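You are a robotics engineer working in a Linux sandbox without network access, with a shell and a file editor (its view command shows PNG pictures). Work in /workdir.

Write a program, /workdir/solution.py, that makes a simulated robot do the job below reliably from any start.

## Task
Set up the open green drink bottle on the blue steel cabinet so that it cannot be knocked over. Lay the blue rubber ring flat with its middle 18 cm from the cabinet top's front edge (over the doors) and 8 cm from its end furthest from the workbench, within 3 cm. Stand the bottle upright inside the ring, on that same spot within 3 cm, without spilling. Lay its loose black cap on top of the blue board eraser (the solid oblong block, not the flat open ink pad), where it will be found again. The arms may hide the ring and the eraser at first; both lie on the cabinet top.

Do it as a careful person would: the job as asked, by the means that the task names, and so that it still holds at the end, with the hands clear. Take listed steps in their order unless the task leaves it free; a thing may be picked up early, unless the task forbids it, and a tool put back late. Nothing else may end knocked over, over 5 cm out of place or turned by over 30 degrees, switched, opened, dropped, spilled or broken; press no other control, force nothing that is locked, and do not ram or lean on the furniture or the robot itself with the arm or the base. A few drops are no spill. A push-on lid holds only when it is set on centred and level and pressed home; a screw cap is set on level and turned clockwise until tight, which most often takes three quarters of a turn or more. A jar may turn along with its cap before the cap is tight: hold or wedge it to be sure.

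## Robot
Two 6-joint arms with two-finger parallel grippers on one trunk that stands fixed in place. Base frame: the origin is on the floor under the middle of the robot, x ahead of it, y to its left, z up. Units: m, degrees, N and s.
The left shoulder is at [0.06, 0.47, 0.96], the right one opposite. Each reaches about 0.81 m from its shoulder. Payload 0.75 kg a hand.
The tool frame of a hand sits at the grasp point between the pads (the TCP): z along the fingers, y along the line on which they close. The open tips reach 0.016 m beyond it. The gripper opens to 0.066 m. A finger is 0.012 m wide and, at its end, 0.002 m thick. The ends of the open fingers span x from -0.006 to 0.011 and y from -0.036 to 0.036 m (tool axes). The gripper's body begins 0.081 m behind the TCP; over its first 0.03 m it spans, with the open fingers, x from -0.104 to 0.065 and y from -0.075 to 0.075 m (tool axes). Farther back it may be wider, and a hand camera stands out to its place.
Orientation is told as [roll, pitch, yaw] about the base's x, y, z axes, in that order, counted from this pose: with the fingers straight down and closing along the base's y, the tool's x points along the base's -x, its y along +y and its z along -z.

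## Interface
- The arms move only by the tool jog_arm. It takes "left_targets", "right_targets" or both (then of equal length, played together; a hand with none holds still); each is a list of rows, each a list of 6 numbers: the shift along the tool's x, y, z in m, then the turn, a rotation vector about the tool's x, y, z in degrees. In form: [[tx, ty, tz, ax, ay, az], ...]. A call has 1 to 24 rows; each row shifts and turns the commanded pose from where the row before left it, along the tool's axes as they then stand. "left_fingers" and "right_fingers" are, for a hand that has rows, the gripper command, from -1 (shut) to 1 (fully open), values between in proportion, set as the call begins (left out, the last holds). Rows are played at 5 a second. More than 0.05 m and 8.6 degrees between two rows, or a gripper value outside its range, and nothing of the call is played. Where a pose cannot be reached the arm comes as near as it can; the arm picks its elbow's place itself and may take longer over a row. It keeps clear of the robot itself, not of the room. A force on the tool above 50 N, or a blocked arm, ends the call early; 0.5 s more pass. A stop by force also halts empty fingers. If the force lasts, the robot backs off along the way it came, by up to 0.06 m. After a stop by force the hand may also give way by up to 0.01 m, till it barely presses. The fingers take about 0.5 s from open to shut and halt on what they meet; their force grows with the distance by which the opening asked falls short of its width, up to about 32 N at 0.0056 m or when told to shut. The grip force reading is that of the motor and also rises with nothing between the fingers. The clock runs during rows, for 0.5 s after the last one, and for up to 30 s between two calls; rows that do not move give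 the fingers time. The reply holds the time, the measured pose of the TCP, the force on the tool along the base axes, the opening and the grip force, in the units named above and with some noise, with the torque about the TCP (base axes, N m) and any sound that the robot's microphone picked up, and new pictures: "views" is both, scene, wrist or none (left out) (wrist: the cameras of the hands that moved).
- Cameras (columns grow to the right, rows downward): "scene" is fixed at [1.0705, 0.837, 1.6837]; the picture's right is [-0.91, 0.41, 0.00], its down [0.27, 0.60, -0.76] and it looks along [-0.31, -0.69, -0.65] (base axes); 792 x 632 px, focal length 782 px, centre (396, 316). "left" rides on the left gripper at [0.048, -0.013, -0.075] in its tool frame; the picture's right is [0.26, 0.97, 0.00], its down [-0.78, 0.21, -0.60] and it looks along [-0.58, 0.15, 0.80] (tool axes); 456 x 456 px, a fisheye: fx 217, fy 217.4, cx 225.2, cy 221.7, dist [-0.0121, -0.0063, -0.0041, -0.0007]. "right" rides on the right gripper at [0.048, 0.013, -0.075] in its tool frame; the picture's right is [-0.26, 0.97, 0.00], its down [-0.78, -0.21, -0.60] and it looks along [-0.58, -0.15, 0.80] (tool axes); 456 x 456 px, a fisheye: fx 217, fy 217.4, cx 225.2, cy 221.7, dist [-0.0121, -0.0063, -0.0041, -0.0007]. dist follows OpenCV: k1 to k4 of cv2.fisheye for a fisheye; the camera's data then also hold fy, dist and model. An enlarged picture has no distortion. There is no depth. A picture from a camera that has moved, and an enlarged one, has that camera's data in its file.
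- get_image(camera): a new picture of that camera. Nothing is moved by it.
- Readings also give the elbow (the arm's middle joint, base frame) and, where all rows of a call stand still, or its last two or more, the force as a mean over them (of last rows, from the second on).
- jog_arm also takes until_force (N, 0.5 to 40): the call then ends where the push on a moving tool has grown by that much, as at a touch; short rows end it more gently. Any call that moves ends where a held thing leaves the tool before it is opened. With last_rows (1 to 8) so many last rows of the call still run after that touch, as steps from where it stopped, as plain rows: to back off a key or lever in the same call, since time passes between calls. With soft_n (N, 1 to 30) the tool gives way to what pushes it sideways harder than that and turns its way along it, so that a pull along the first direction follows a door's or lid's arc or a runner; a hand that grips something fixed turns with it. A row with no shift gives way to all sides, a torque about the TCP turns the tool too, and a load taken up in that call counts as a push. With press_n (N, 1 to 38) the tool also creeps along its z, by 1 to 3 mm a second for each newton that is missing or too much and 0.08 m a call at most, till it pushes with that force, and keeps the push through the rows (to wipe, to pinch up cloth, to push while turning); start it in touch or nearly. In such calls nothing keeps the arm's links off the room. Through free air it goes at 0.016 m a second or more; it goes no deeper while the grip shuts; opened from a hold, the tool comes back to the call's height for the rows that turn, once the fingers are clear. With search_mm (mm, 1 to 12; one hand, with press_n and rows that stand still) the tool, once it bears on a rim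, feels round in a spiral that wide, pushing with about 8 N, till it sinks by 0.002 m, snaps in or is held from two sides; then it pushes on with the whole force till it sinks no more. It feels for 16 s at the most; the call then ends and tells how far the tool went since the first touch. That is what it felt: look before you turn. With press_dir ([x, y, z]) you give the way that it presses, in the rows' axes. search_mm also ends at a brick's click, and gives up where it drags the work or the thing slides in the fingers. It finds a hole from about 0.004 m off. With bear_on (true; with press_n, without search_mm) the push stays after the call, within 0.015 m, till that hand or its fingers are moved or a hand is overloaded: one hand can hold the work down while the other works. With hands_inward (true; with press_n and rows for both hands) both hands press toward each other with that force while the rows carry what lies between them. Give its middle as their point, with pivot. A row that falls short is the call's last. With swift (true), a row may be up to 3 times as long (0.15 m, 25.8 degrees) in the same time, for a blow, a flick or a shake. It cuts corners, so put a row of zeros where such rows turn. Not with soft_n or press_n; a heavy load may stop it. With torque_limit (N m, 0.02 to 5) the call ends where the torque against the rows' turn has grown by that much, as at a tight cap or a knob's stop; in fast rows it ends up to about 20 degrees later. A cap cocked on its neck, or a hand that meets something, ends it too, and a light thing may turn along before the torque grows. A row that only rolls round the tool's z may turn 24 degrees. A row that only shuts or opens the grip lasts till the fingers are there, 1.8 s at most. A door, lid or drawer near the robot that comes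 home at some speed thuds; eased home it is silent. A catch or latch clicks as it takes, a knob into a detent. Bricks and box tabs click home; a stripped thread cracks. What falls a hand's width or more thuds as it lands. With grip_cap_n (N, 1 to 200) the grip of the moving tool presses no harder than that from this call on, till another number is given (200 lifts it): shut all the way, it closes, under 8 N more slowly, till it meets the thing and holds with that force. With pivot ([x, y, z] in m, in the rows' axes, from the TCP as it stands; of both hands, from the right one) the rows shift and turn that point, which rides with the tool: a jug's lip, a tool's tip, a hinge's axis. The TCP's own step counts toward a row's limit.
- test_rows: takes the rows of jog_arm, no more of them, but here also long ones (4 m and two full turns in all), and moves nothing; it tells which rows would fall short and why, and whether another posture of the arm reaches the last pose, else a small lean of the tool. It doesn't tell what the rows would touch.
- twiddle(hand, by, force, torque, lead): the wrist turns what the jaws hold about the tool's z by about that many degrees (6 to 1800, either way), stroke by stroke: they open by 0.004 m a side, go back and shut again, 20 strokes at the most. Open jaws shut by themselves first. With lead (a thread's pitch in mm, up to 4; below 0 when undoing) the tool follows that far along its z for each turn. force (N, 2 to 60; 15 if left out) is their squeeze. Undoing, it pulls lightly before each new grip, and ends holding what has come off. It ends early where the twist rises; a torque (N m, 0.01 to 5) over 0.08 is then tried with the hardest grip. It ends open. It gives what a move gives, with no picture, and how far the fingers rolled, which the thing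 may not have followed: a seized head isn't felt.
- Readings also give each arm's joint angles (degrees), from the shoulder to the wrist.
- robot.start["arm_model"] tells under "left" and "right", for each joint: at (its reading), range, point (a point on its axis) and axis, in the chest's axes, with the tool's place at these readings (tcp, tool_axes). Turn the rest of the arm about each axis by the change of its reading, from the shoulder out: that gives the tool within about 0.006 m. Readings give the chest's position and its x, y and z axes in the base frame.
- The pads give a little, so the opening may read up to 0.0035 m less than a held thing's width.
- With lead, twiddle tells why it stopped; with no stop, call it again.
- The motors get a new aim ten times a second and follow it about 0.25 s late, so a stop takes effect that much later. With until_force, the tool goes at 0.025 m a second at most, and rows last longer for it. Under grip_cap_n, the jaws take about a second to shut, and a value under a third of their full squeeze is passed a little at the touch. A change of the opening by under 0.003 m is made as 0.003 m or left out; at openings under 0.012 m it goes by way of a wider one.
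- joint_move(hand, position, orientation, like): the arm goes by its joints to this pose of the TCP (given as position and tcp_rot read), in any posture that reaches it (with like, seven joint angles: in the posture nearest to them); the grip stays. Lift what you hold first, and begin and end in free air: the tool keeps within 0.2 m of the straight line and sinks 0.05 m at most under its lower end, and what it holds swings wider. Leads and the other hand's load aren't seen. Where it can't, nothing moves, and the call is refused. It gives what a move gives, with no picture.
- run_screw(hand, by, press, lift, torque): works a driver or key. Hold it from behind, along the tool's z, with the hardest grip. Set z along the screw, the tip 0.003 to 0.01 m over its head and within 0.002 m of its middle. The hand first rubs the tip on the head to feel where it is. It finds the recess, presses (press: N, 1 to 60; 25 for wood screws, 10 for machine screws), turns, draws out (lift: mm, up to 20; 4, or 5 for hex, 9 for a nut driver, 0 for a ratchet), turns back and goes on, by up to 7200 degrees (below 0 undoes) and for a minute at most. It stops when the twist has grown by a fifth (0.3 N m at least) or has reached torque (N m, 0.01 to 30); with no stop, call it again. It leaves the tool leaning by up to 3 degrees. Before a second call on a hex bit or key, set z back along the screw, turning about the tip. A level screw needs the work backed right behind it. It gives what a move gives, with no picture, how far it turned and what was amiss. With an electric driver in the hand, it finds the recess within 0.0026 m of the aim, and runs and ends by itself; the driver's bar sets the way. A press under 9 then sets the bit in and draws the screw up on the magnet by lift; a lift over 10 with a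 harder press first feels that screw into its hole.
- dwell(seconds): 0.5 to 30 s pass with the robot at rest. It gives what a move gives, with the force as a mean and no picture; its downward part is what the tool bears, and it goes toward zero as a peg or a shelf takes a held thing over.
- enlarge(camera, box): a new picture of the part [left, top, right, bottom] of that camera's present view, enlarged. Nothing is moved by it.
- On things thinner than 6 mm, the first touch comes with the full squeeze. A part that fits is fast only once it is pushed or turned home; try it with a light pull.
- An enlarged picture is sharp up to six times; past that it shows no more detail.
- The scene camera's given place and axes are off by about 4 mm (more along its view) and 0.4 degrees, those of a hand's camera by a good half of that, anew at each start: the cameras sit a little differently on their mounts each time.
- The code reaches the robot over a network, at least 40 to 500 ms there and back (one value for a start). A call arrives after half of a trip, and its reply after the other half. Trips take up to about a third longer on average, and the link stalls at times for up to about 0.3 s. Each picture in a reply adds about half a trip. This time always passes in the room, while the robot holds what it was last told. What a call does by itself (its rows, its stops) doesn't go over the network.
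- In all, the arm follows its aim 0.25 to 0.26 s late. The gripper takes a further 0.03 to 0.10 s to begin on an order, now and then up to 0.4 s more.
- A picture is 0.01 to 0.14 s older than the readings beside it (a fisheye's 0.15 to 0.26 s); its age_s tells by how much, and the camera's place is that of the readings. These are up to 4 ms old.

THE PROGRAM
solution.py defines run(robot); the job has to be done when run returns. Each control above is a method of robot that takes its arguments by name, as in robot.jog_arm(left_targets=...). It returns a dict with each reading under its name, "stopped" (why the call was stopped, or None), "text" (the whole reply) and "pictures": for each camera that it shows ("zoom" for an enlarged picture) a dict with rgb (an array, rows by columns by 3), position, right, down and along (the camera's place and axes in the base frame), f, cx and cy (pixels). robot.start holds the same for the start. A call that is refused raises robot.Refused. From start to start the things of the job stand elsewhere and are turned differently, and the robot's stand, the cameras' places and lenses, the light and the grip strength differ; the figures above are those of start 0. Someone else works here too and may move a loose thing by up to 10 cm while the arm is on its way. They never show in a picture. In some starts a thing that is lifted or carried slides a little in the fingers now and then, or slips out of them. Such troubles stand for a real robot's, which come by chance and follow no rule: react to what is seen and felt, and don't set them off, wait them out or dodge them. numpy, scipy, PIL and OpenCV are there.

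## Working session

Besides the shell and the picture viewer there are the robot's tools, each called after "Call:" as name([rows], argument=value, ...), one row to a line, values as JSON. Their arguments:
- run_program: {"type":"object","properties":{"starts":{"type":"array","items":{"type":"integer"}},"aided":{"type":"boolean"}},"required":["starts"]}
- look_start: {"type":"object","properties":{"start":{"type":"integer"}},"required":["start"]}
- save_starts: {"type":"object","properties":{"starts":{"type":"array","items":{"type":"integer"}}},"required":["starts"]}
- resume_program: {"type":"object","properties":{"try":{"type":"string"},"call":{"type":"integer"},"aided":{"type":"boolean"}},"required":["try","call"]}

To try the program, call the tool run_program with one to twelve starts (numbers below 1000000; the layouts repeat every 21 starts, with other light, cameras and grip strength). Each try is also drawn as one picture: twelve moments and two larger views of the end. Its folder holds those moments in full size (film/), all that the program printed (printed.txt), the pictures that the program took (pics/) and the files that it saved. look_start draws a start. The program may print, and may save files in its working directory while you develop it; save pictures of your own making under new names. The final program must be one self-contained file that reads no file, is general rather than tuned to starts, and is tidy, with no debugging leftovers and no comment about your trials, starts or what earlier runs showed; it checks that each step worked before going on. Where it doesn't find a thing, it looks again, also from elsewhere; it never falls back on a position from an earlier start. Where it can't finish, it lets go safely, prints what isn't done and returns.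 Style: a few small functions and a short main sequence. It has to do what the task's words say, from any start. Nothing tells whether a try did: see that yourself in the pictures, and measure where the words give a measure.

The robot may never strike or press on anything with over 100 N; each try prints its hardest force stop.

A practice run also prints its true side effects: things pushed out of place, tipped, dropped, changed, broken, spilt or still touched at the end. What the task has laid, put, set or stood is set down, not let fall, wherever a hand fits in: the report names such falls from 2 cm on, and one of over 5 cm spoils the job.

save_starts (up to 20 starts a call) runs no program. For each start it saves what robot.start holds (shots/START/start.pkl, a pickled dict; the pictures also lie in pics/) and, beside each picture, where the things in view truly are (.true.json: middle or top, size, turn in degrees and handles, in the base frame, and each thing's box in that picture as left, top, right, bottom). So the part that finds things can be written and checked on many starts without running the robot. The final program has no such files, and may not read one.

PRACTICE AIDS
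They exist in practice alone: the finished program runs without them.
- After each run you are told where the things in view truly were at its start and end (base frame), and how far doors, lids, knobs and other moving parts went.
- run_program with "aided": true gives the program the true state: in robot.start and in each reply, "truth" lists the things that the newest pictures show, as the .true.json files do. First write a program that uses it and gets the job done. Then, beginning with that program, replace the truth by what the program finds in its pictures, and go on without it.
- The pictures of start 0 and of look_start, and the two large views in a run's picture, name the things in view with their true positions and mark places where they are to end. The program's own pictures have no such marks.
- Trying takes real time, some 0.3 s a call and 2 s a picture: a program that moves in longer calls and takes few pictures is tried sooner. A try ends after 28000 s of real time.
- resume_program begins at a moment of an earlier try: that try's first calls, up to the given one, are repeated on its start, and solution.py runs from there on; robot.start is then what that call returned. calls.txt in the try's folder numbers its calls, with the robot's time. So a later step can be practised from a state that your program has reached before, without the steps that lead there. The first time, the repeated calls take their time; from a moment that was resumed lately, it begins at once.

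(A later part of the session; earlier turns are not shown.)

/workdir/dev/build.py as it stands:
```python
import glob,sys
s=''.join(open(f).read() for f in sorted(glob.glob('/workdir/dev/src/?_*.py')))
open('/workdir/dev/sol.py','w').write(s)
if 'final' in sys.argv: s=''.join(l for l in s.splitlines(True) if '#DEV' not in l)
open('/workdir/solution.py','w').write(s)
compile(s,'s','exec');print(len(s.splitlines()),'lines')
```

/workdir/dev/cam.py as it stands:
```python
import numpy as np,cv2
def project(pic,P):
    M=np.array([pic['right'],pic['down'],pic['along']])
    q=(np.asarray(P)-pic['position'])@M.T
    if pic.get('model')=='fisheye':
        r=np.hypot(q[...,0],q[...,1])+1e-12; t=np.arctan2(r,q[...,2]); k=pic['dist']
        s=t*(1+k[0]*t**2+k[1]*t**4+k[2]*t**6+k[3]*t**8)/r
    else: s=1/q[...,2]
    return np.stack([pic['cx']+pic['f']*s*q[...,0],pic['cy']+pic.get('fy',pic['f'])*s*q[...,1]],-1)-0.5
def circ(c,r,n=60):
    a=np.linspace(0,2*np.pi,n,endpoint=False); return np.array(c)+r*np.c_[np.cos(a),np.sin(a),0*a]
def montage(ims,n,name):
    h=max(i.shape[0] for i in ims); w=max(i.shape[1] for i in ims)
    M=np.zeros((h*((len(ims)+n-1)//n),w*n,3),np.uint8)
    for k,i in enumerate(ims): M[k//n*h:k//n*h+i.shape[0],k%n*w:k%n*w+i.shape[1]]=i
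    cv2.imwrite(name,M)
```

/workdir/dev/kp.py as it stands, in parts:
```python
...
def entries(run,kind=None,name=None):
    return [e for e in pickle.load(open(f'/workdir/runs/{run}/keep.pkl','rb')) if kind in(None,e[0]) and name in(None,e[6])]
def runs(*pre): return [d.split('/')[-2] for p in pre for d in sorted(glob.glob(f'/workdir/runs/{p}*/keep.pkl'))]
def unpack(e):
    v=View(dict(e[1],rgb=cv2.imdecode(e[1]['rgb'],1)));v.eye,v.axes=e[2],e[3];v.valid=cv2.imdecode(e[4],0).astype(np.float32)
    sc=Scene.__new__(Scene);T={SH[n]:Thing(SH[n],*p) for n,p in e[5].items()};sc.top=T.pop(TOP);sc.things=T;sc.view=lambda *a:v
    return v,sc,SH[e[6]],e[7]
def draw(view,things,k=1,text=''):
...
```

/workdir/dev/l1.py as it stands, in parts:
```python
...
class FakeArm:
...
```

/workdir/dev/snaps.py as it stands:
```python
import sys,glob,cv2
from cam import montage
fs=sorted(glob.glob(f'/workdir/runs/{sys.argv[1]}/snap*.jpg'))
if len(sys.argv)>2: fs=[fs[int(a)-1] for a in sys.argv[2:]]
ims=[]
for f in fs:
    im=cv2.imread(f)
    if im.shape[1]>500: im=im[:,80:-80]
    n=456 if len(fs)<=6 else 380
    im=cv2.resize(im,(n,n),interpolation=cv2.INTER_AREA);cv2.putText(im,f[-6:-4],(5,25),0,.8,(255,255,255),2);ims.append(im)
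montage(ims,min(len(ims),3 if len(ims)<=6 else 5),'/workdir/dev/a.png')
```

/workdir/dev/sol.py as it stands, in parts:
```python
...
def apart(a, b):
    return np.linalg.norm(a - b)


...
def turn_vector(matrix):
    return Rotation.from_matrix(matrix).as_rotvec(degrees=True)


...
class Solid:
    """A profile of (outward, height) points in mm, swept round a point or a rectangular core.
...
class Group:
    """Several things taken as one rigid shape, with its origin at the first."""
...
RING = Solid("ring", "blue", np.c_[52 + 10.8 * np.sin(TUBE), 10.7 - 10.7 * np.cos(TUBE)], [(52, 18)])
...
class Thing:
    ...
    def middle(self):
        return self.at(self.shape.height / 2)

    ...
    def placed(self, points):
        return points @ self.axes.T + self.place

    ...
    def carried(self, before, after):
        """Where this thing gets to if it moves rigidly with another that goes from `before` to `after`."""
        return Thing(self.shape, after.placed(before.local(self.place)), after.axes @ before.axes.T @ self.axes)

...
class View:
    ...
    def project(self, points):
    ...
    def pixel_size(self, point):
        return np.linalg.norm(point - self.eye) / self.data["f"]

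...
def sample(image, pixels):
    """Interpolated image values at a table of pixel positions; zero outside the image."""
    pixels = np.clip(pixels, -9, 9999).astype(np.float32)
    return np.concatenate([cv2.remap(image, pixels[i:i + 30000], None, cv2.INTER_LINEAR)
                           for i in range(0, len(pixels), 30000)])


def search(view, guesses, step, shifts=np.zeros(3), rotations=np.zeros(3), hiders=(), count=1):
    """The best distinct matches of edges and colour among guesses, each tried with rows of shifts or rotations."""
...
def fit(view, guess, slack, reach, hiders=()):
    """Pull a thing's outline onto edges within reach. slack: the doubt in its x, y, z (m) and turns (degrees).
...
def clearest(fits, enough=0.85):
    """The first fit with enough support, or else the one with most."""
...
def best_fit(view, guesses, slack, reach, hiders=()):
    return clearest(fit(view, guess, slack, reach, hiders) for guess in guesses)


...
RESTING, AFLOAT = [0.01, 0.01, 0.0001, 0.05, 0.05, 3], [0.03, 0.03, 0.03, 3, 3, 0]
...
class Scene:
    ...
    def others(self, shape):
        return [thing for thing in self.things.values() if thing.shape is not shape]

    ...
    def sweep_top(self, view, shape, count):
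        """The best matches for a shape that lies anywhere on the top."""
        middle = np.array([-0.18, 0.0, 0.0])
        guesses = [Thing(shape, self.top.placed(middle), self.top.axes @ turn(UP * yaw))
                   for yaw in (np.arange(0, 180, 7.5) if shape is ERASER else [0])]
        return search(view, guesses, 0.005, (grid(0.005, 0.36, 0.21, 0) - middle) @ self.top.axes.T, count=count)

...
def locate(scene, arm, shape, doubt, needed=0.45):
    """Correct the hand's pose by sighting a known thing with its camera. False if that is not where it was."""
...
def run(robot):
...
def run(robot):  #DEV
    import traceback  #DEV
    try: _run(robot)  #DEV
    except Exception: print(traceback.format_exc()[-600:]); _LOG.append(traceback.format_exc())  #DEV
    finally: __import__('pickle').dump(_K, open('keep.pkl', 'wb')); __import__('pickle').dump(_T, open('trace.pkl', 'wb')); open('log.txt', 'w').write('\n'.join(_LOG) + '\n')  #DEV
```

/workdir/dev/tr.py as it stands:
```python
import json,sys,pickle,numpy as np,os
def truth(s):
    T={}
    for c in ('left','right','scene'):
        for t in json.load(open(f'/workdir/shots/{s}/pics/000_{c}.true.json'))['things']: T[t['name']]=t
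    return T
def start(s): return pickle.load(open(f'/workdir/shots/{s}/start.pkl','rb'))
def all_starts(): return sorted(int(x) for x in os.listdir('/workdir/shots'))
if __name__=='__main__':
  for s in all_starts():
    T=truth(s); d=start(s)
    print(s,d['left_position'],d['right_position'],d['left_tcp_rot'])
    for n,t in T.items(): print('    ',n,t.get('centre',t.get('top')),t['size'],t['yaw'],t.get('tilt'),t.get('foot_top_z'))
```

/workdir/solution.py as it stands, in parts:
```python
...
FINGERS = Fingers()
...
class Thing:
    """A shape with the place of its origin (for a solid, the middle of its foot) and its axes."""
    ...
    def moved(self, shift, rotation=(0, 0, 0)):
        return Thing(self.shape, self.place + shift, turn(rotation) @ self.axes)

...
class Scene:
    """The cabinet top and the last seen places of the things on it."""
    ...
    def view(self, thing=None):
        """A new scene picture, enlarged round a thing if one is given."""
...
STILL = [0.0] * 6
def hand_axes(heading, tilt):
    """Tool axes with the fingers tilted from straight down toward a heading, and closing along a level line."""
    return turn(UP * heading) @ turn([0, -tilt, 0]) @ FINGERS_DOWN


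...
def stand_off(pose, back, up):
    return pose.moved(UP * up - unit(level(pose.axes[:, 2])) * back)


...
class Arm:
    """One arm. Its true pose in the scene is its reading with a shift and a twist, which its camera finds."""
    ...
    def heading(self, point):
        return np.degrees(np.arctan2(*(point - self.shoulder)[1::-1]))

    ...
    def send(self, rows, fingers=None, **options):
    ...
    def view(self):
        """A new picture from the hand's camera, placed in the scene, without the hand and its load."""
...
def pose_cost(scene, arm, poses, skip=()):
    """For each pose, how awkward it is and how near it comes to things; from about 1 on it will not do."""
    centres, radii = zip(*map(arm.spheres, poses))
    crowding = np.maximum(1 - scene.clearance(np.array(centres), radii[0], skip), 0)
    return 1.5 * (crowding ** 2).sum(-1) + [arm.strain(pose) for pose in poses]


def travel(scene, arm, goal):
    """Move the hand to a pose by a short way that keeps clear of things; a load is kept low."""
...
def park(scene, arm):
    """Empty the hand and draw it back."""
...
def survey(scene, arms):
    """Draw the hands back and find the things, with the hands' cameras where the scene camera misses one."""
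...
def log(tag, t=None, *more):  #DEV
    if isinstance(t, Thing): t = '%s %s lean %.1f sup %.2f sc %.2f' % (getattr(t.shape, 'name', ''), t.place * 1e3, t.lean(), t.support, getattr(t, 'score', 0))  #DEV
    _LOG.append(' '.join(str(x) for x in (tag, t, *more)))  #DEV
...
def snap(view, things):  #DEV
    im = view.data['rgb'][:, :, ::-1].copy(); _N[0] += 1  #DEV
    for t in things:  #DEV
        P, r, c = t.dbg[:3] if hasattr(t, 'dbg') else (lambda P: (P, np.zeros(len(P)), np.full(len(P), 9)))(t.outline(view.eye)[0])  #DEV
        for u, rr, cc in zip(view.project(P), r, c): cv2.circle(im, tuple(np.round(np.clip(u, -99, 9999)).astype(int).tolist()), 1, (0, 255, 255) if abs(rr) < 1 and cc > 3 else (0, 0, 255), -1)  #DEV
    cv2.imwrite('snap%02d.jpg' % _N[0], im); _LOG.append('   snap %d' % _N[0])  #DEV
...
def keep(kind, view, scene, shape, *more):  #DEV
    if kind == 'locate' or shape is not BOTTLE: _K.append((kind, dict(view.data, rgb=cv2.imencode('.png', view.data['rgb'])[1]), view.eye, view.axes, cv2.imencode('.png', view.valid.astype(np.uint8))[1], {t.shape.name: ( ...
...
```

View /workdir/dev/b.png

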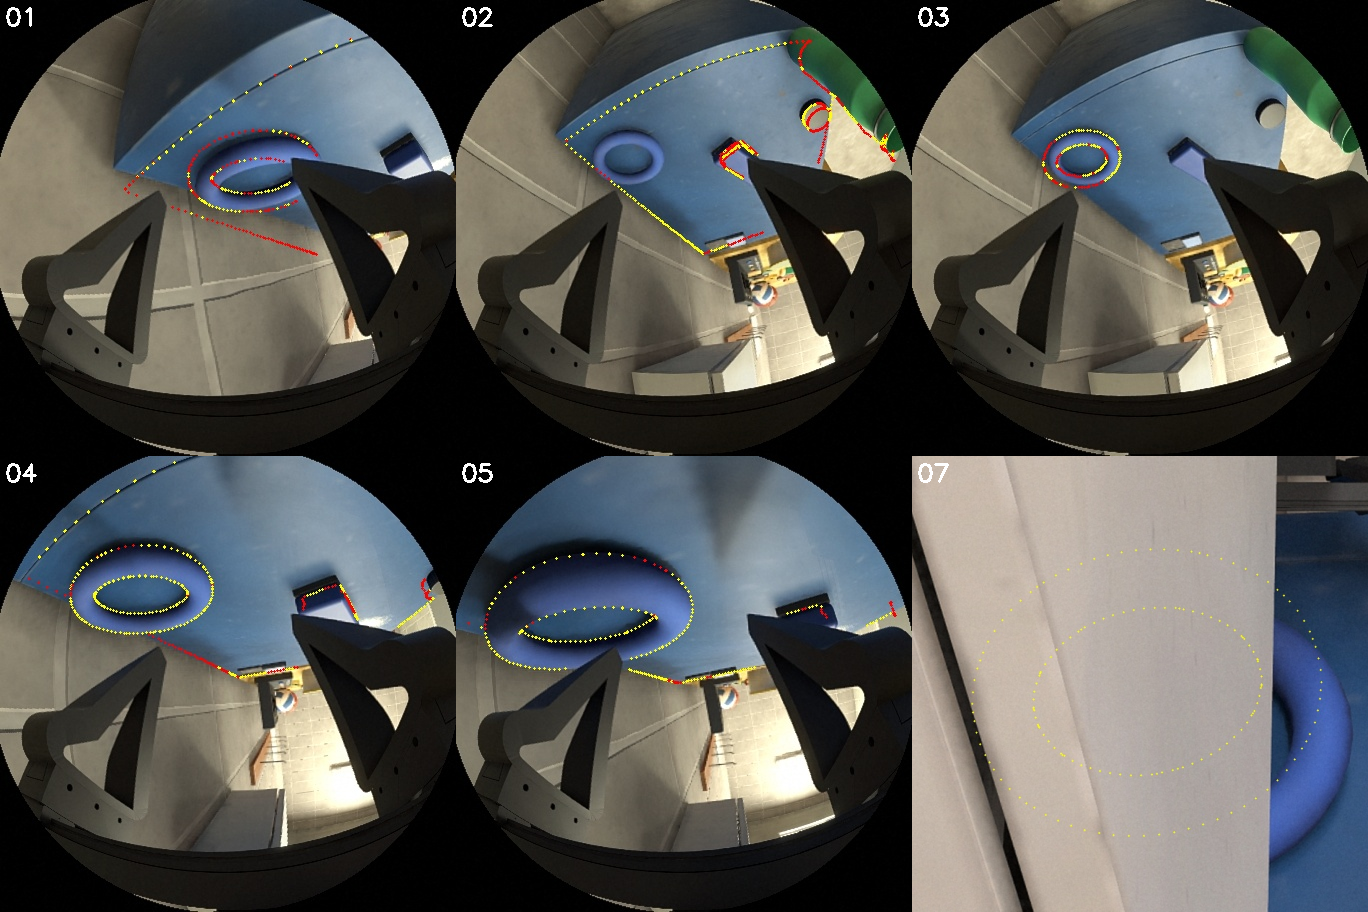

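View /workdir/dev/a.png

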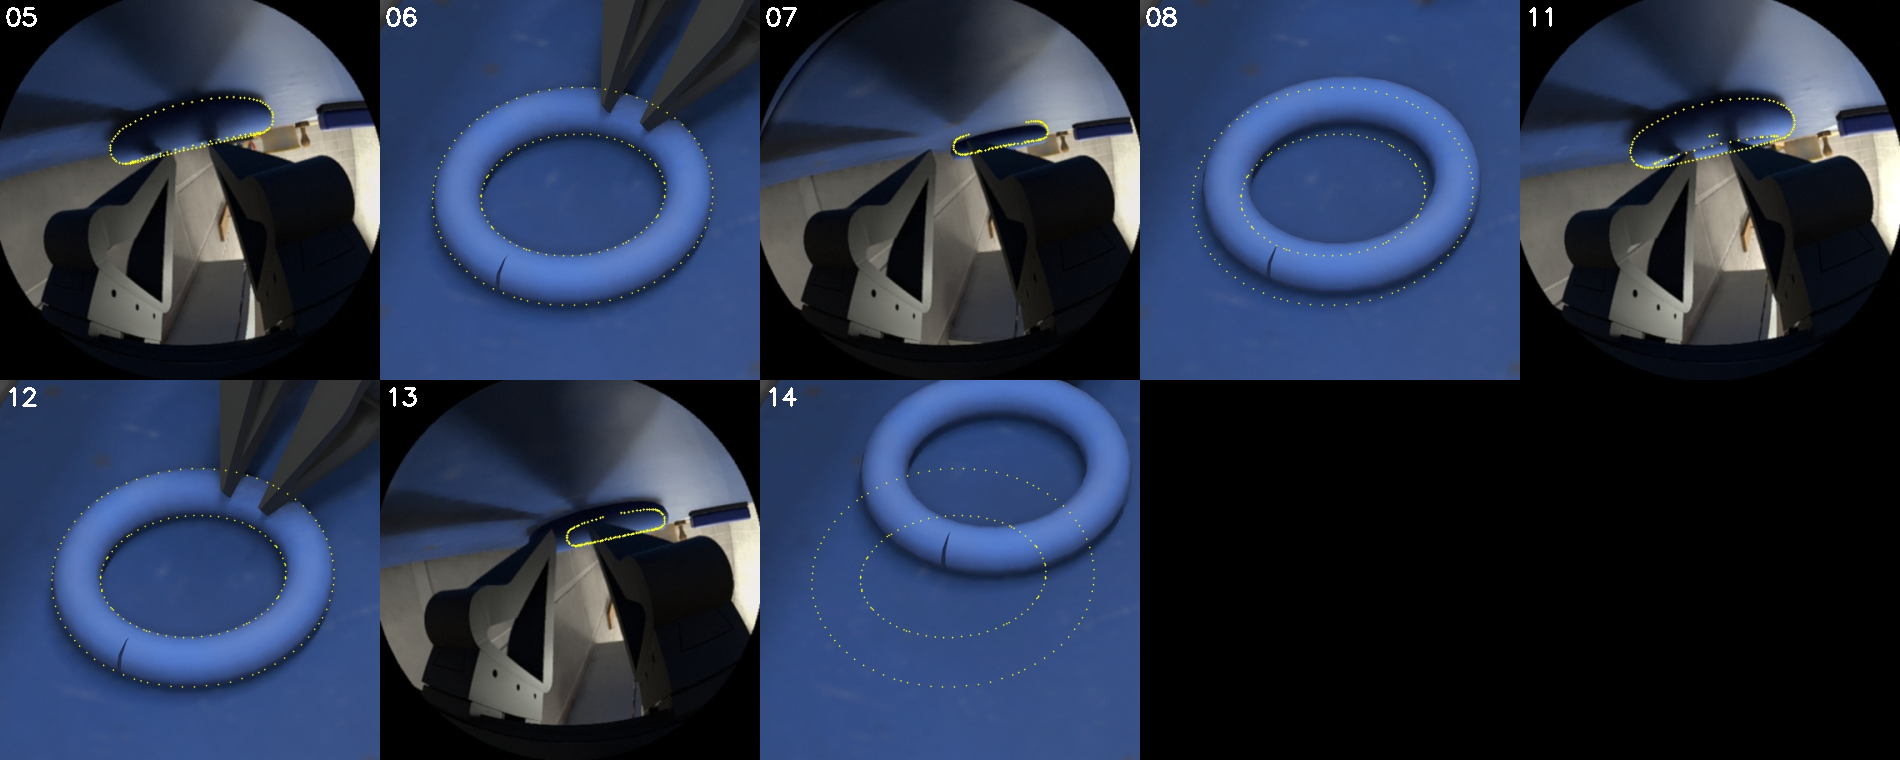

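```bash
cd /workdir/dev && cat > s1.py <<'EOF'
from l1 import *
SEAM=Solid("seam","blue",[(0,-.5),(.5,-.5),(.5,0),(0,0)],[(0,0)],core=(0,220))
def one(run):
    o=[]
    for k,e in enumerate(entries(run,'locate','ring')[:3]):
        v,sc,sh,(doubt,lev)=unpack(e);a=FakeArm(v,lev);got=[];sol.snap=lambda v,t:got.append(t)
        if doubt<.03 or not locate(sc,a,sh,doubt) or got[-1][0].support<.75: continue
        top=sc.top.carried(sc.things[RING],got[-1][1])
        xs=np.arange(-.385,-.33,.0005);P=np.stack(np.meshgrid(xs,np.arange(-.2,-.05,.004),[0],indexing='ij'),-1)[:,:,0]
        u=v.project(top.placed(P));ok=(sample(v.valid,u)>.99).all(0)
        if ok.sum()<8: continue
        prof=sample(v.rgb,u)[:,ok].mean((1,2));d=cv2.GaussianBlur(prof[:,None],(0,0),6)[:,0]-prof
        o.append('%s seam %.1f depth %.1f'%(run,xs[30+d[30:-8].argmax()]*1e3,d[30:-8].max()))
    return o
if __name__=='__main__':
    for r in sum(Pool(2).map(one,runs('011','012','013')),[]):print(r)
EOF
python3 s1.py
```

```text
011_start4 seam -353.5 depth 16.7
011_start5 seam -352.0 depth 16.5
011_start7 seam -352.5 depth 11.5
011_start8 seam -352.5 depth 9.0
012_start10 seam -352.0 depth 24.0
012_start11 seam -353.0 depth 18.2
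012_start12 seam -352.5 depth 17.1
012_start14 seam -353.5 depth 5.8
012_start17 seam -353.0 depth 10.5
012_start18 seam -352.0 depth 14.4
012_start19 seam -352.5 depth 6.6
013_start1 seam -352.5 depth 5.2
013_start16 seam -352.5 depth 25.5
013_start17 seam -353.0 depth 11.1
013_start58 seam -352.5 depth 7.8
```

```bash
cd /workdir/dev && cat > test_look.txt <<'EOF'
def _run(robot):
    scene, arms = Scene(robot), [Arm(robot, "right"), Arm(robot, "left")]
    survey(scene, arms)
    for arm in arms:
        for spot, tilt, back, up in (((-0.24, -0.05, 0), 30, .17, .24), ((-0.24, -0.05, 0), 40, .2, .24), ((-0.12, 0.05, 0), 40, .2, .24)):
            spot = scene.top.placed(np.array(spot))
            pose = stand_off(Thing(FINGERS, spot, hand_axes(arm.heading(spot), tilt)), back, up)
            c = pose_cost(scene, arm, [pose])[0]; log('cost', c)
            if c > .5: continue
            travel(scene, arm, pose); arm.send([STILL])
            v = arm.view(); keep('look', v, scene, RING, arm.side, arm.pose().place, arm.pose().axes); snap(v, [t.moved(0) for t in [scene.top, *scene.things.values()]])
        park(scene, arm)
EOF
python3 build.py; cat test_look.txt >> ../solution.py
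```

```text
1107 lines
```

Call:
run_program(starts=[13,17,12,78,36,26,29,40], aided=true)

```text
start 13: the program ran to its end; ended at 40 s after 31 calls; force stops 0; side effects: none; picture: runs/014_start13/film.png
truly, at the start (base frame, m): ball ring middle [0.708, -0.141, 0.911], turned 33.0 degrees; steel cabinet top top [0.831, 0.048, 0.9], turned -141.0 degrees; drink bottle middle [0.451, -0.012, 0.994], turned -52.0 degrees; lid middle [0.553, 0.058, 0.908], turned 129.0 degrees; board eraser middle [0.714, 0.098, 0.915], turned 53.0 degrees
truly, at the end (base frame, m): ball ring middle [0.708, -0.141, 0.911], turned 33.0 degrees; steel cabinet top top [0.831, 0.048, 0.9], turned -141.0 degrees; drink bottle middle [0.451, -0.012, 0.994], turned -52.0 degrees; lid middle [0.553, 0.058, 0.908], turned 129.0 degrees; board eraser middle [0.714, 0.098, 0.915], turned 53.0 degrees

start 17: the program ran to its end; ended at 48 s after 34 calls; force stops 0; side effects: none; picture: runs/014_start17/film.png
truly, at the start (base frame, m): ball ring middle [0.628, -0.063, 0.914], turned 134.0 degrees; steel cabinet top top [0.792, 0.189, 0.903], turned -136.0 degrees; drink bottle middle [0.425, 0.088, 0.997], turned -45.0 degrees; lid middle [0.514, 0.176, 0.911], turned 134.0 degrees; board eraser middle [0.646, 0.202, 0.918], turned 160.0 degrees
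truly, at the end (base frame, m): ball ring middle [0.628, -0.063, 0.914], turned 134.0 degrees; steel cabinet top top [0.792, 0.189, 0.903], turned -136.0 degrees; drink bottle middle [0.425, 0.088, 0.997], turned -45.0 degrees; lid middle [0.514, 0.176, 0.911], turned 134.0 degrees; board eraser middle [0.646, 0.202, 0.918], turned 160.0 degrees

start 12: the program ran to its end; ended at 43 s after 31 calls; force stops 0; side effects: none; picture: runs/014_start12/film.png
truly, at the start (base frame, m): ball ring middle [0.677, -0.033, 0.914], turned -135.0 degrees; steel cabinet top top [0.784, 0.232, 0.903], turned -132.0 degrees; drink bottle middle [0.429, 0.099, 0.997], turned 143.0 degrees; lid middle [0.509, 0.196, 0.911], turned 138.0 degrees; board eraser middle [0.721, 0.135, 0.918], turned -16.0 degrees
truly, at the end (base frame, m): ball ring middle [0.677, -0.033, 0.914], turned -135.0 degrees; steel cabinet top top [0.784, 0.232, 0.903], turned -132.0 degrees; drink bottle middle [0.429, 0.099, 0.997], turned 143.0 degrees; lid middle [0.509, 0.196, 0.911], turned 138.0 degrees; board eraser middle [0.721, 0.135, 0.918], turned -16.0 degrees

start 78: the program ran to its end; ended at 49 s after 34 calls; force stops 0; side effects: none; picture: runs/014_start78/film.png
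truly, at the start (base frame, m): ball ring middle [0.632, -0.086, 0.903], turned -50.0 degrees; steel cabinet top top [0.748, 0.205, 0.893], turned -130.0 degrees; drink bottle middle [0.394, 0.053, 0.987], turned -44.0 degrees; lid middle [0.474, 0.159, 0.901], turned 140.0 degrees; board eraser middle [0.639, 0.109, 0.908], turned -13.0 degrees
truly, at the end (base frame, m): ball ring middle [0.632, -0.086, 0.903], turned -50.0 degrees; steel cabinet top top [0.748, 0.205, 0.893], turned -130.0 degrees; drink bottle middle [0.394, 0.053, 0.987], turned -44.0 degrees; lid middle [0.474, 0.159, 0.901], turned 140.0 degrees; board eraser middle [0.639, 0.109, 0.908], turned -13.0 degrees

start 36: the program ran to its end; ended at 42 s after 34 calls; force stops 0; side effects: none; picture: runs/014_start36/film.png
truly, at the start (base frame, m): ball ring middle [0.632, -0.086, 0.903], turned -50.0 degrees; steel cabinet top top [0.748, 0.205, 0.893], turned -130.0 degrees; drink bottle middle [0.394, 0.053, 0.987], turned -44.0 degrees; lid middle [0.474, 0.159, 0.901], turned 140.0 degrees; board eraser middle [0.639, 0.109, 0.908], turned -13.0 degrees
truly, at the end (base frame, m): ball ring middle [0.632, -0.086, 0.903], turned -50.0 degrees; steel cabinet top top [0.748, 0.205, 0.893], turned -130.0 degrees; drink bottle middle [0.394, 0.053, 0.987], turned -44.0 degrees; lid middle [0.474, 0.159, 0.901], turned 140.0 degrees; board eraser middle [0.639, 0.109, 0.908], turned -13.0 degrees

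start 26: the program ran to its end; ended at 42 s after 34 calls; force stops 0; side effects: none; picture: runs/014_start26/film.png
truly, at the start (base frame, m): ball ring middle [0.623, -0.054, 0.913], turned -118.0 degrees; steel cabinet top top [0.719, 0.23, 0.902], turned -129.0 degrees; drink bottle middle [0.368, 0.087, 0.996], turned -80.0 degrees; lid middle [0.446, 0.18, 0.91], turned 141.0 degrees; board eraser middle [0.632, 0.172, 0.917], turned -91.0 degrees
truly, at the end (base frame, m): ball ring middle [0.623, -0.054, 0.913], turned -118.0 degrees; steel cabinet top top [0.719, 0.23, 0.902], turned -129.0 degrees; drink bottle middle [0.368, 0.087, 0.996], turned -80.0 degrees; lid middle [0.446, 0.18, 0.91], turned 141.0 degrees; board eraser middle [0.632, 0.172, 0.917], turned -91.0 degrees

start 29: the program ran to its end; ended at 40 s after 31 calls; force stops 0; side effects: none; picture: runs/014_start29/film.png
truly, at the start (base frame, m): ball ring middle [0.641, -0.095, 0.909], turned 130.0 degrees; steel cabinet top top [0.813, 0.166, 0.899], turned -140.0 degrees; drink bottle middle [0.462, 0.097, 0.992], turned -173.0 degrees; lid middle [0.536, 0.169, 0.906], turned 130.0 degrees; board eraser middle [0.695, 0.077, 0.913], turned -119.0 degrees
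truly, at the end (base frame, m): ball ring middle [0.641, -0.095, 0.909], turned 130.0 degrees; steel cabinet top top [0.813, 0.166, 0.899], turned -140.0 degrees; drink bottle middle [0.462, 0.097, 0.992], turned -173.0 degrees; lid middle [0.536, 0.169, 0.906], turned 130.0 degrees; board eraser middle [0.695, 0.077, 0.913], turned -119.0 degrees

start 40: the program ran to its end; ended at 38 s after 28 calls; force stops 0; side effects: none; picture: runs/014_start40/film.png
truly, at the start (base frame, m): ball ring middle [0.676, -0.084, 0.917], turned -44.0 degrees; steel cabinet top top [0.791, 0.208, 0.906], turned -130.0 degrees; drink bottle middle [0.442, 0.054, 1.0], turned -18.0 degrees; lid middle [0.517, 0.162, 0.914], turned 140.0 degrees; board eraser middle [0.721, 0.155, 0.921], turned -35.0 degrees
truly, at the end (base frame, m): ball ring middle [0.676, -0.084, 0.917], turned -44.0 degrees; steel cabinet top top [0.791, 0.208, 0.906], turned -130.0 degrees; drink bottle middle [0.442, 0.054, 1.0], turned -18.0 degrees; lid middle [0.517, 0.162, 0.914], turned 140.0 degrees; board eraser middle [0.721, 0.155, 0.921], turned -35.0 degrees
```

```bash
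cd /workdir/dev && python3 snaps.py 014_start17 1 2 3 4 5 6; grep -h cost ../runs/014*/log.txt | cut -c6-9 | tr '\n' ' '
```

```text
6.16 0.0 58.5 0.29 0.0 0.0 0.0 0.0 0.00 335. 20.1 0.0 0.04 0.0 10.7 0.46 0.0 0.0 0.00 0.0 1.44 0.00 0.0 0.0 0.41 0.0 25.2 7.20 0.01 0.0 0.0 0.0 0.61 0.03 0.0 0.0 4.47 0.0 30.4 11.5 0.0 0.0 0.00 0.0 2.75 0.07 0.0 0.0 Traceback (most recent call last):
  File "/workdir/dev/snaps.py", line 4, in <module>
    if len(sys.argv)>2: fs=[fs[int(a)-1] for a in sys.argv[2:]]
                            ~~^^^^^^^^^^
IndexError: list index out of range
```

View /workdir/dev/a.png

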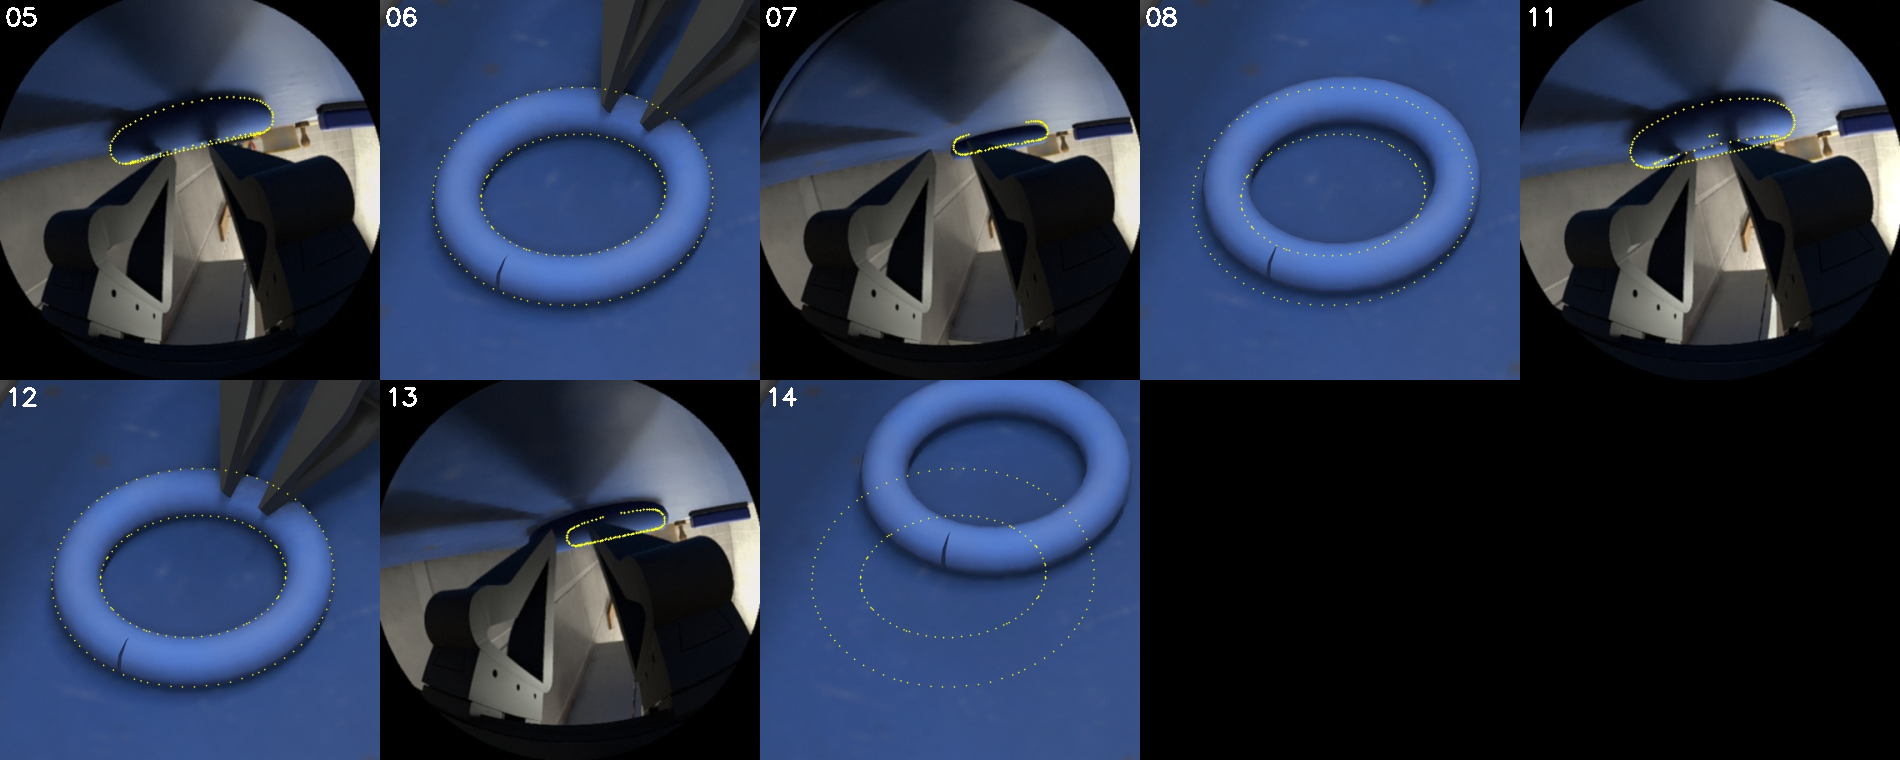

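```bash
cd /workdir/dev && python3 snaps.py 014_start17 2 3 4 5
```

```text
(no output)
```

View /workdir/dev/a.png

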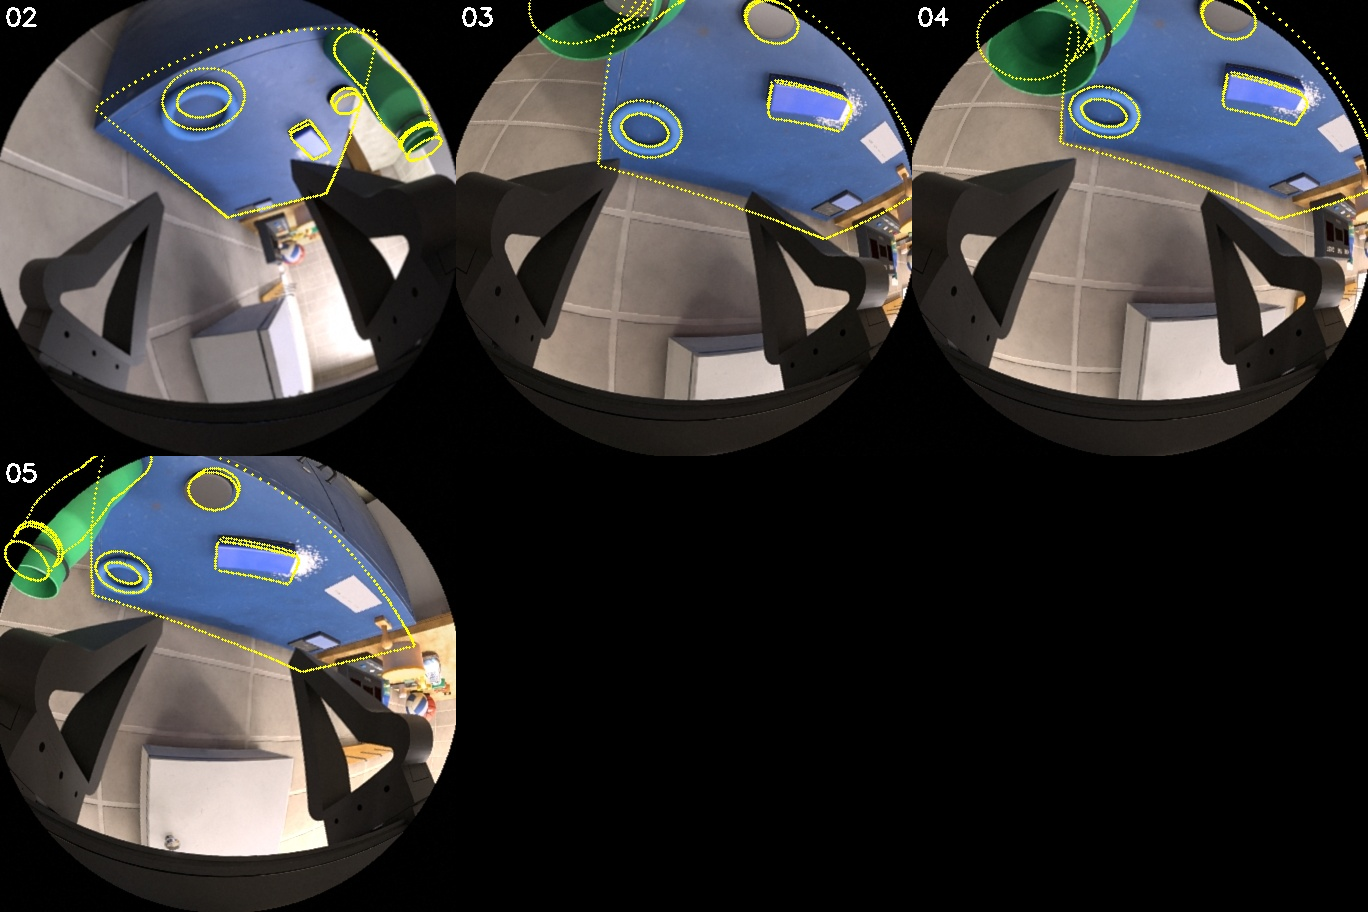

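```bash
cd /workdir/dev && cat > l2.py <<'EOF'
from kp import *
def errors(hand,point,doubt,count):
    draws=np.random.default_rng(0).normal(size=(2,count,3))*doubt
    rot=draws[0]*[60,60,130]@hand.axes.T
    return draws[1]/3.5+np.cross(np.radians(rot),point-hand.place),rot
def align(view,hand,group,doubt):
    px=view.pixel_size(group.middle())
    for m in search(view,[group],9*px,*errors(hand,group.place,doubt,15000),count=5):
        m=search(view,[m],4*px,*errors(hand,group.place,doubt/2.5,6000))[0]
        m=search(view,[m],2*px,*errors(hand,group.place,doubt/6,3000))[0]
        yield fit(view,m,[.015]*3+[2]*3,5*px)
def one(run):
    o=[]
    for k,e in enumerate(entries(run,'look')):
        v,sc,sh,(side,p,a)=unpack(e);hand=Thing(FINGERS,p,a);ring=sc.things.pop(RING);t0=time.time()
        g=Thing(Group([sc.top,*sc.things.values()]),sc.top.place)
        F=list(align(v,hand,g,.04));seen=clearest(F,1);true=hand.carried(seen,g)
        im=draw(v,[seen],1,'%s#%d'%(run[9:],k))
        cam=Thing(None,v.eye,v.axes).carried(seen,g);v.eye,v.axes=cam.place,cam.axes
        r=best_fit(v,sc.sweep_top(v,RING,5),RESTING,.008,sc.others(RING))
        o.append((apart(r.place,ring.place),'%s#%d %s sh %s tw %s %s ring %s %.2f %.1fs'%(run[9:],k,side[0],(true.place-p)*1e3,turn_vector(a.T@true.axes),[int(f.support*100) for f in F],(r.place-ring.place)[:2]*1e3,r.support,time.time()-t0),im))
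    return o
if __name__=='__main__':
    R=sum(Pool(2).map(one,runs('014')),[])
    for r in R:print(r[1])
    R.sort(key=lambda r:-r[0]);montage([r[2] for r in R[:8]],4,'a.png')
EOF
time python3 l2.py
```

```text
12#0 r sh [  3.1   6.3 -10.5] tw [ 2.3 -1.3 -0.3] [86, 86, 86, 86, 86] ring [ 0.  -0.7] 0.84 3.1s
12#1 l sh [ 2.6 -2.1 -8.1] tw [-2.4 -0.4  4.8] [89, 33, 61, 24, 38] ring [-0.2 -0.8] 0.87 2.5s
12#2 l sh [ 1.5 -1.6 -6.8] tw [-1.8 -0.4  5.9] [85, 27, 45, 49, 30] ring [ 0.1 -1.2] 0.89 2.7s
12#3 l sh [ 2.4  0.2 -6.3] tw [-1.5 -0.5  6.3] [93, 79, 56, 93, 24] ring [-0.7 -1.5] 0.90 2.7s
13#0 r sh [ 4.6  1.6 -3.5] tw [ 3.4 -0.8 -9.4] [90, 91, 91, 91, 91] ring [ 0.3 -0.5] 0.81 3.0s
13#1 r sh [ 3.   4.7 -4.2] tw [  2.9  -0.9 -10.5] [92, 89, 89, 89, 89] ring [ 0.  -0.1] 0.85 2.6s
13#2 r sh [ 2.3 -1.1 -0.8] tw [ 2.5 -0.7 -9.2] [90, 29, 42, 35, 36] ring [-1.1 -3.9] 0.76 3.0s
13#3 l sh [ 3.2  0.2 -7.3] tw [-1.5  2.3  4.8] [91, 56, 91, 57, 45] ring [-0.9 -1.7] 0.81 2.9s
17#0 r sh [-11.4  -1.1  -5.2] tw [-1.1  0.3  5. ] [89, 89, 89, 89, 89] ring [ 0.9 -0. ] 0.83 2.9s
17#1 r sh [-11.2  -1.2  -5.6] tw [-0.8  0.4  5.5] [69, 53, 59, 89, 52] ring [1.1 0.2] 0.87 2.7s
17#2 l sh [-14.8  -5.4   1.4] tw [-3.1 -2.4  3.1] [86, 25, 69, 27, 35] ring [1.  0.1] 0.86 2.6s
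17#3 l sh [-16.7  -5.4   2.9] tw [-2.4 -2.6  4.6] [84, 21, 47, 43, 18] ring [ 0.6 -0.1] 0.86 2.7s
17#4 l sh [-15.4  -3.5   2.9] tw [-2.1 -2.6  5.1] [93, 62, 57, 35, 32] ring [-0.3 -0.9] 0.88 2.7s
26#0 r sh [  6.9 -22.4  -1.4] tw [-0.6  4.4 -0.2] [95, 5, 95, 95, 95] ring [1.  0.5] 0.79 3.0s
26#1 r sh [  7.9 -21.4  -3.8] tw [-0.5  4.3 -0. ] [92, 91, 91, 91, 91] ring [1.1 0.9] 0.84 2.9s
26#2 l sh [ 0.3 -7.8  6.3] tw [2.2 0.3 0.1] [86, 53, 85, 53, 37] ring [-0.1  1. ] 0.84 2.7s
26#3 l sh [20.5 -3.  15.3] tw [4.  2.2 0.2] [54, 49, 25, 59, 49] ring [ 6.3 -2. ] 0.81 2.9s
26#4 l sh [-0.8 -9.4  4.3] tw [ 1.7  0.4 -0.5] [92, 93, 58, 56, 34] ring [-0.3 -0.4] 0.89 2.6s
29#0 r sh [ 9.8 -2.2 -8.8] tw [-1.7 -0.1  0.7] [88, 91, 91, 91, 91] ring [ 0.2 -1.2] 0.78 3.0s
29#1 r sh [ 10.   -1.1 -10.1] tw [-1.2 -0.2  1.4] [85, 55, 52, 59, 51] ring [ 0.5 -0.9] 0.79 3.0s
29#2 l sh [ 5.  -1.5 -1.9] tw [ 0.  -2.   0.1] [82, 36, 24, 82, 82] ring [-0.2 -0.8] 0.83 2.9s
29#3 l sh [ 6.   1.3 -1.9] tw [ 0.3 -2.1  0.2] [93, 64, 44, 55, 38] ring [-0.7 -1. ] 0.87 2.8s
36#0 r sh [ -2.8 -11.1 -10.4] tw [-1.   3.  -0.1] [87, 88, 88, 88, 88] ring [0.3 0.4] 0.80 3.0s
36#1 r sh [ -1.6 -10.  -12.7] tw [-0.8  2.9  0.2] [86, 85, 85, 85, 85] ring [0.4 0.7] 0.84 3.0s
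36#2 l sh [-7.4 -9.1 -2.7] tw [-1.1 -1.5  1.1] [89, 58, 41, 37, 48] ring [-0.2  0.9] 0.83 2.9s
36#3 l sh [-8.3 -8.3 -1.1] tw [-0.9 -1.4  1.5] [46, 84, 44, 24, 36] ring [-0.4  0.5] 0.86 2.7s
36#4 l sh [-7.3 -7.5 -0.9] tw [-0.7 -1.5  1.7] [95, 56, 57, 64, 29] ring [-1.1 -0.3] 0.86 2.7s
40#0 r sh [ 3.1 -2.9 -1.7] tw [ 1.3 -0.1 -6.1] [60, 86, 86, 86, 86] ring [ 0.1 -0.7] 0.80 3.0s
40#1 l sh [ 0.6 -4.1  2.6] tw [-0.1 -0.8  2.1] [45, 37, 79, 47, 87] ring [-0.5 -0.6] 0.84 3.0s
40#2 l sh [ 1.6 -3.   2.1] tw [-0.  -0.8  2.1] [94, 94, 94, 52, 57] ring [-0.8 -0.9] 0.85 2.9s
78#0 r sh [ 7.1 -5.1 -7.6] tw [-1.3  2.9 -0.1] [60, 93, 93, 93, 93] ring [-0.1 -2.4] 0.83 3.0s
78#1 r sh [ 7.6 -3.9 -9.6] tw [-1.1  2.8  0.2] [91, 91, 91, 91, 91] ring [-0.  -2.1] 0.86 2.5s
78#2 l sh [ 2.2  1.3 -0.2] tw [-0.7 -1.2  1.4] [90, 40, 65, 88, 45] ring [-1.2 -1.7] 0.88 2.5s
78#3 l sh [1.5 2.8 0.8] tw [-0.4 -1.2  1.7] [89, 38, 49, 21, 44] ring [-1.1 -1.9] 0.90 2.6s
78#4 l sh [ 2.4  2.1 -0.3] tw [-0.5 -1.4  1.8] [92, 53, 72, 29, 56] ring [-1.2 -2.2] 0.89 2.7s
real	0m53.665s
user	1m32.787s
sys	0m5.204s
```

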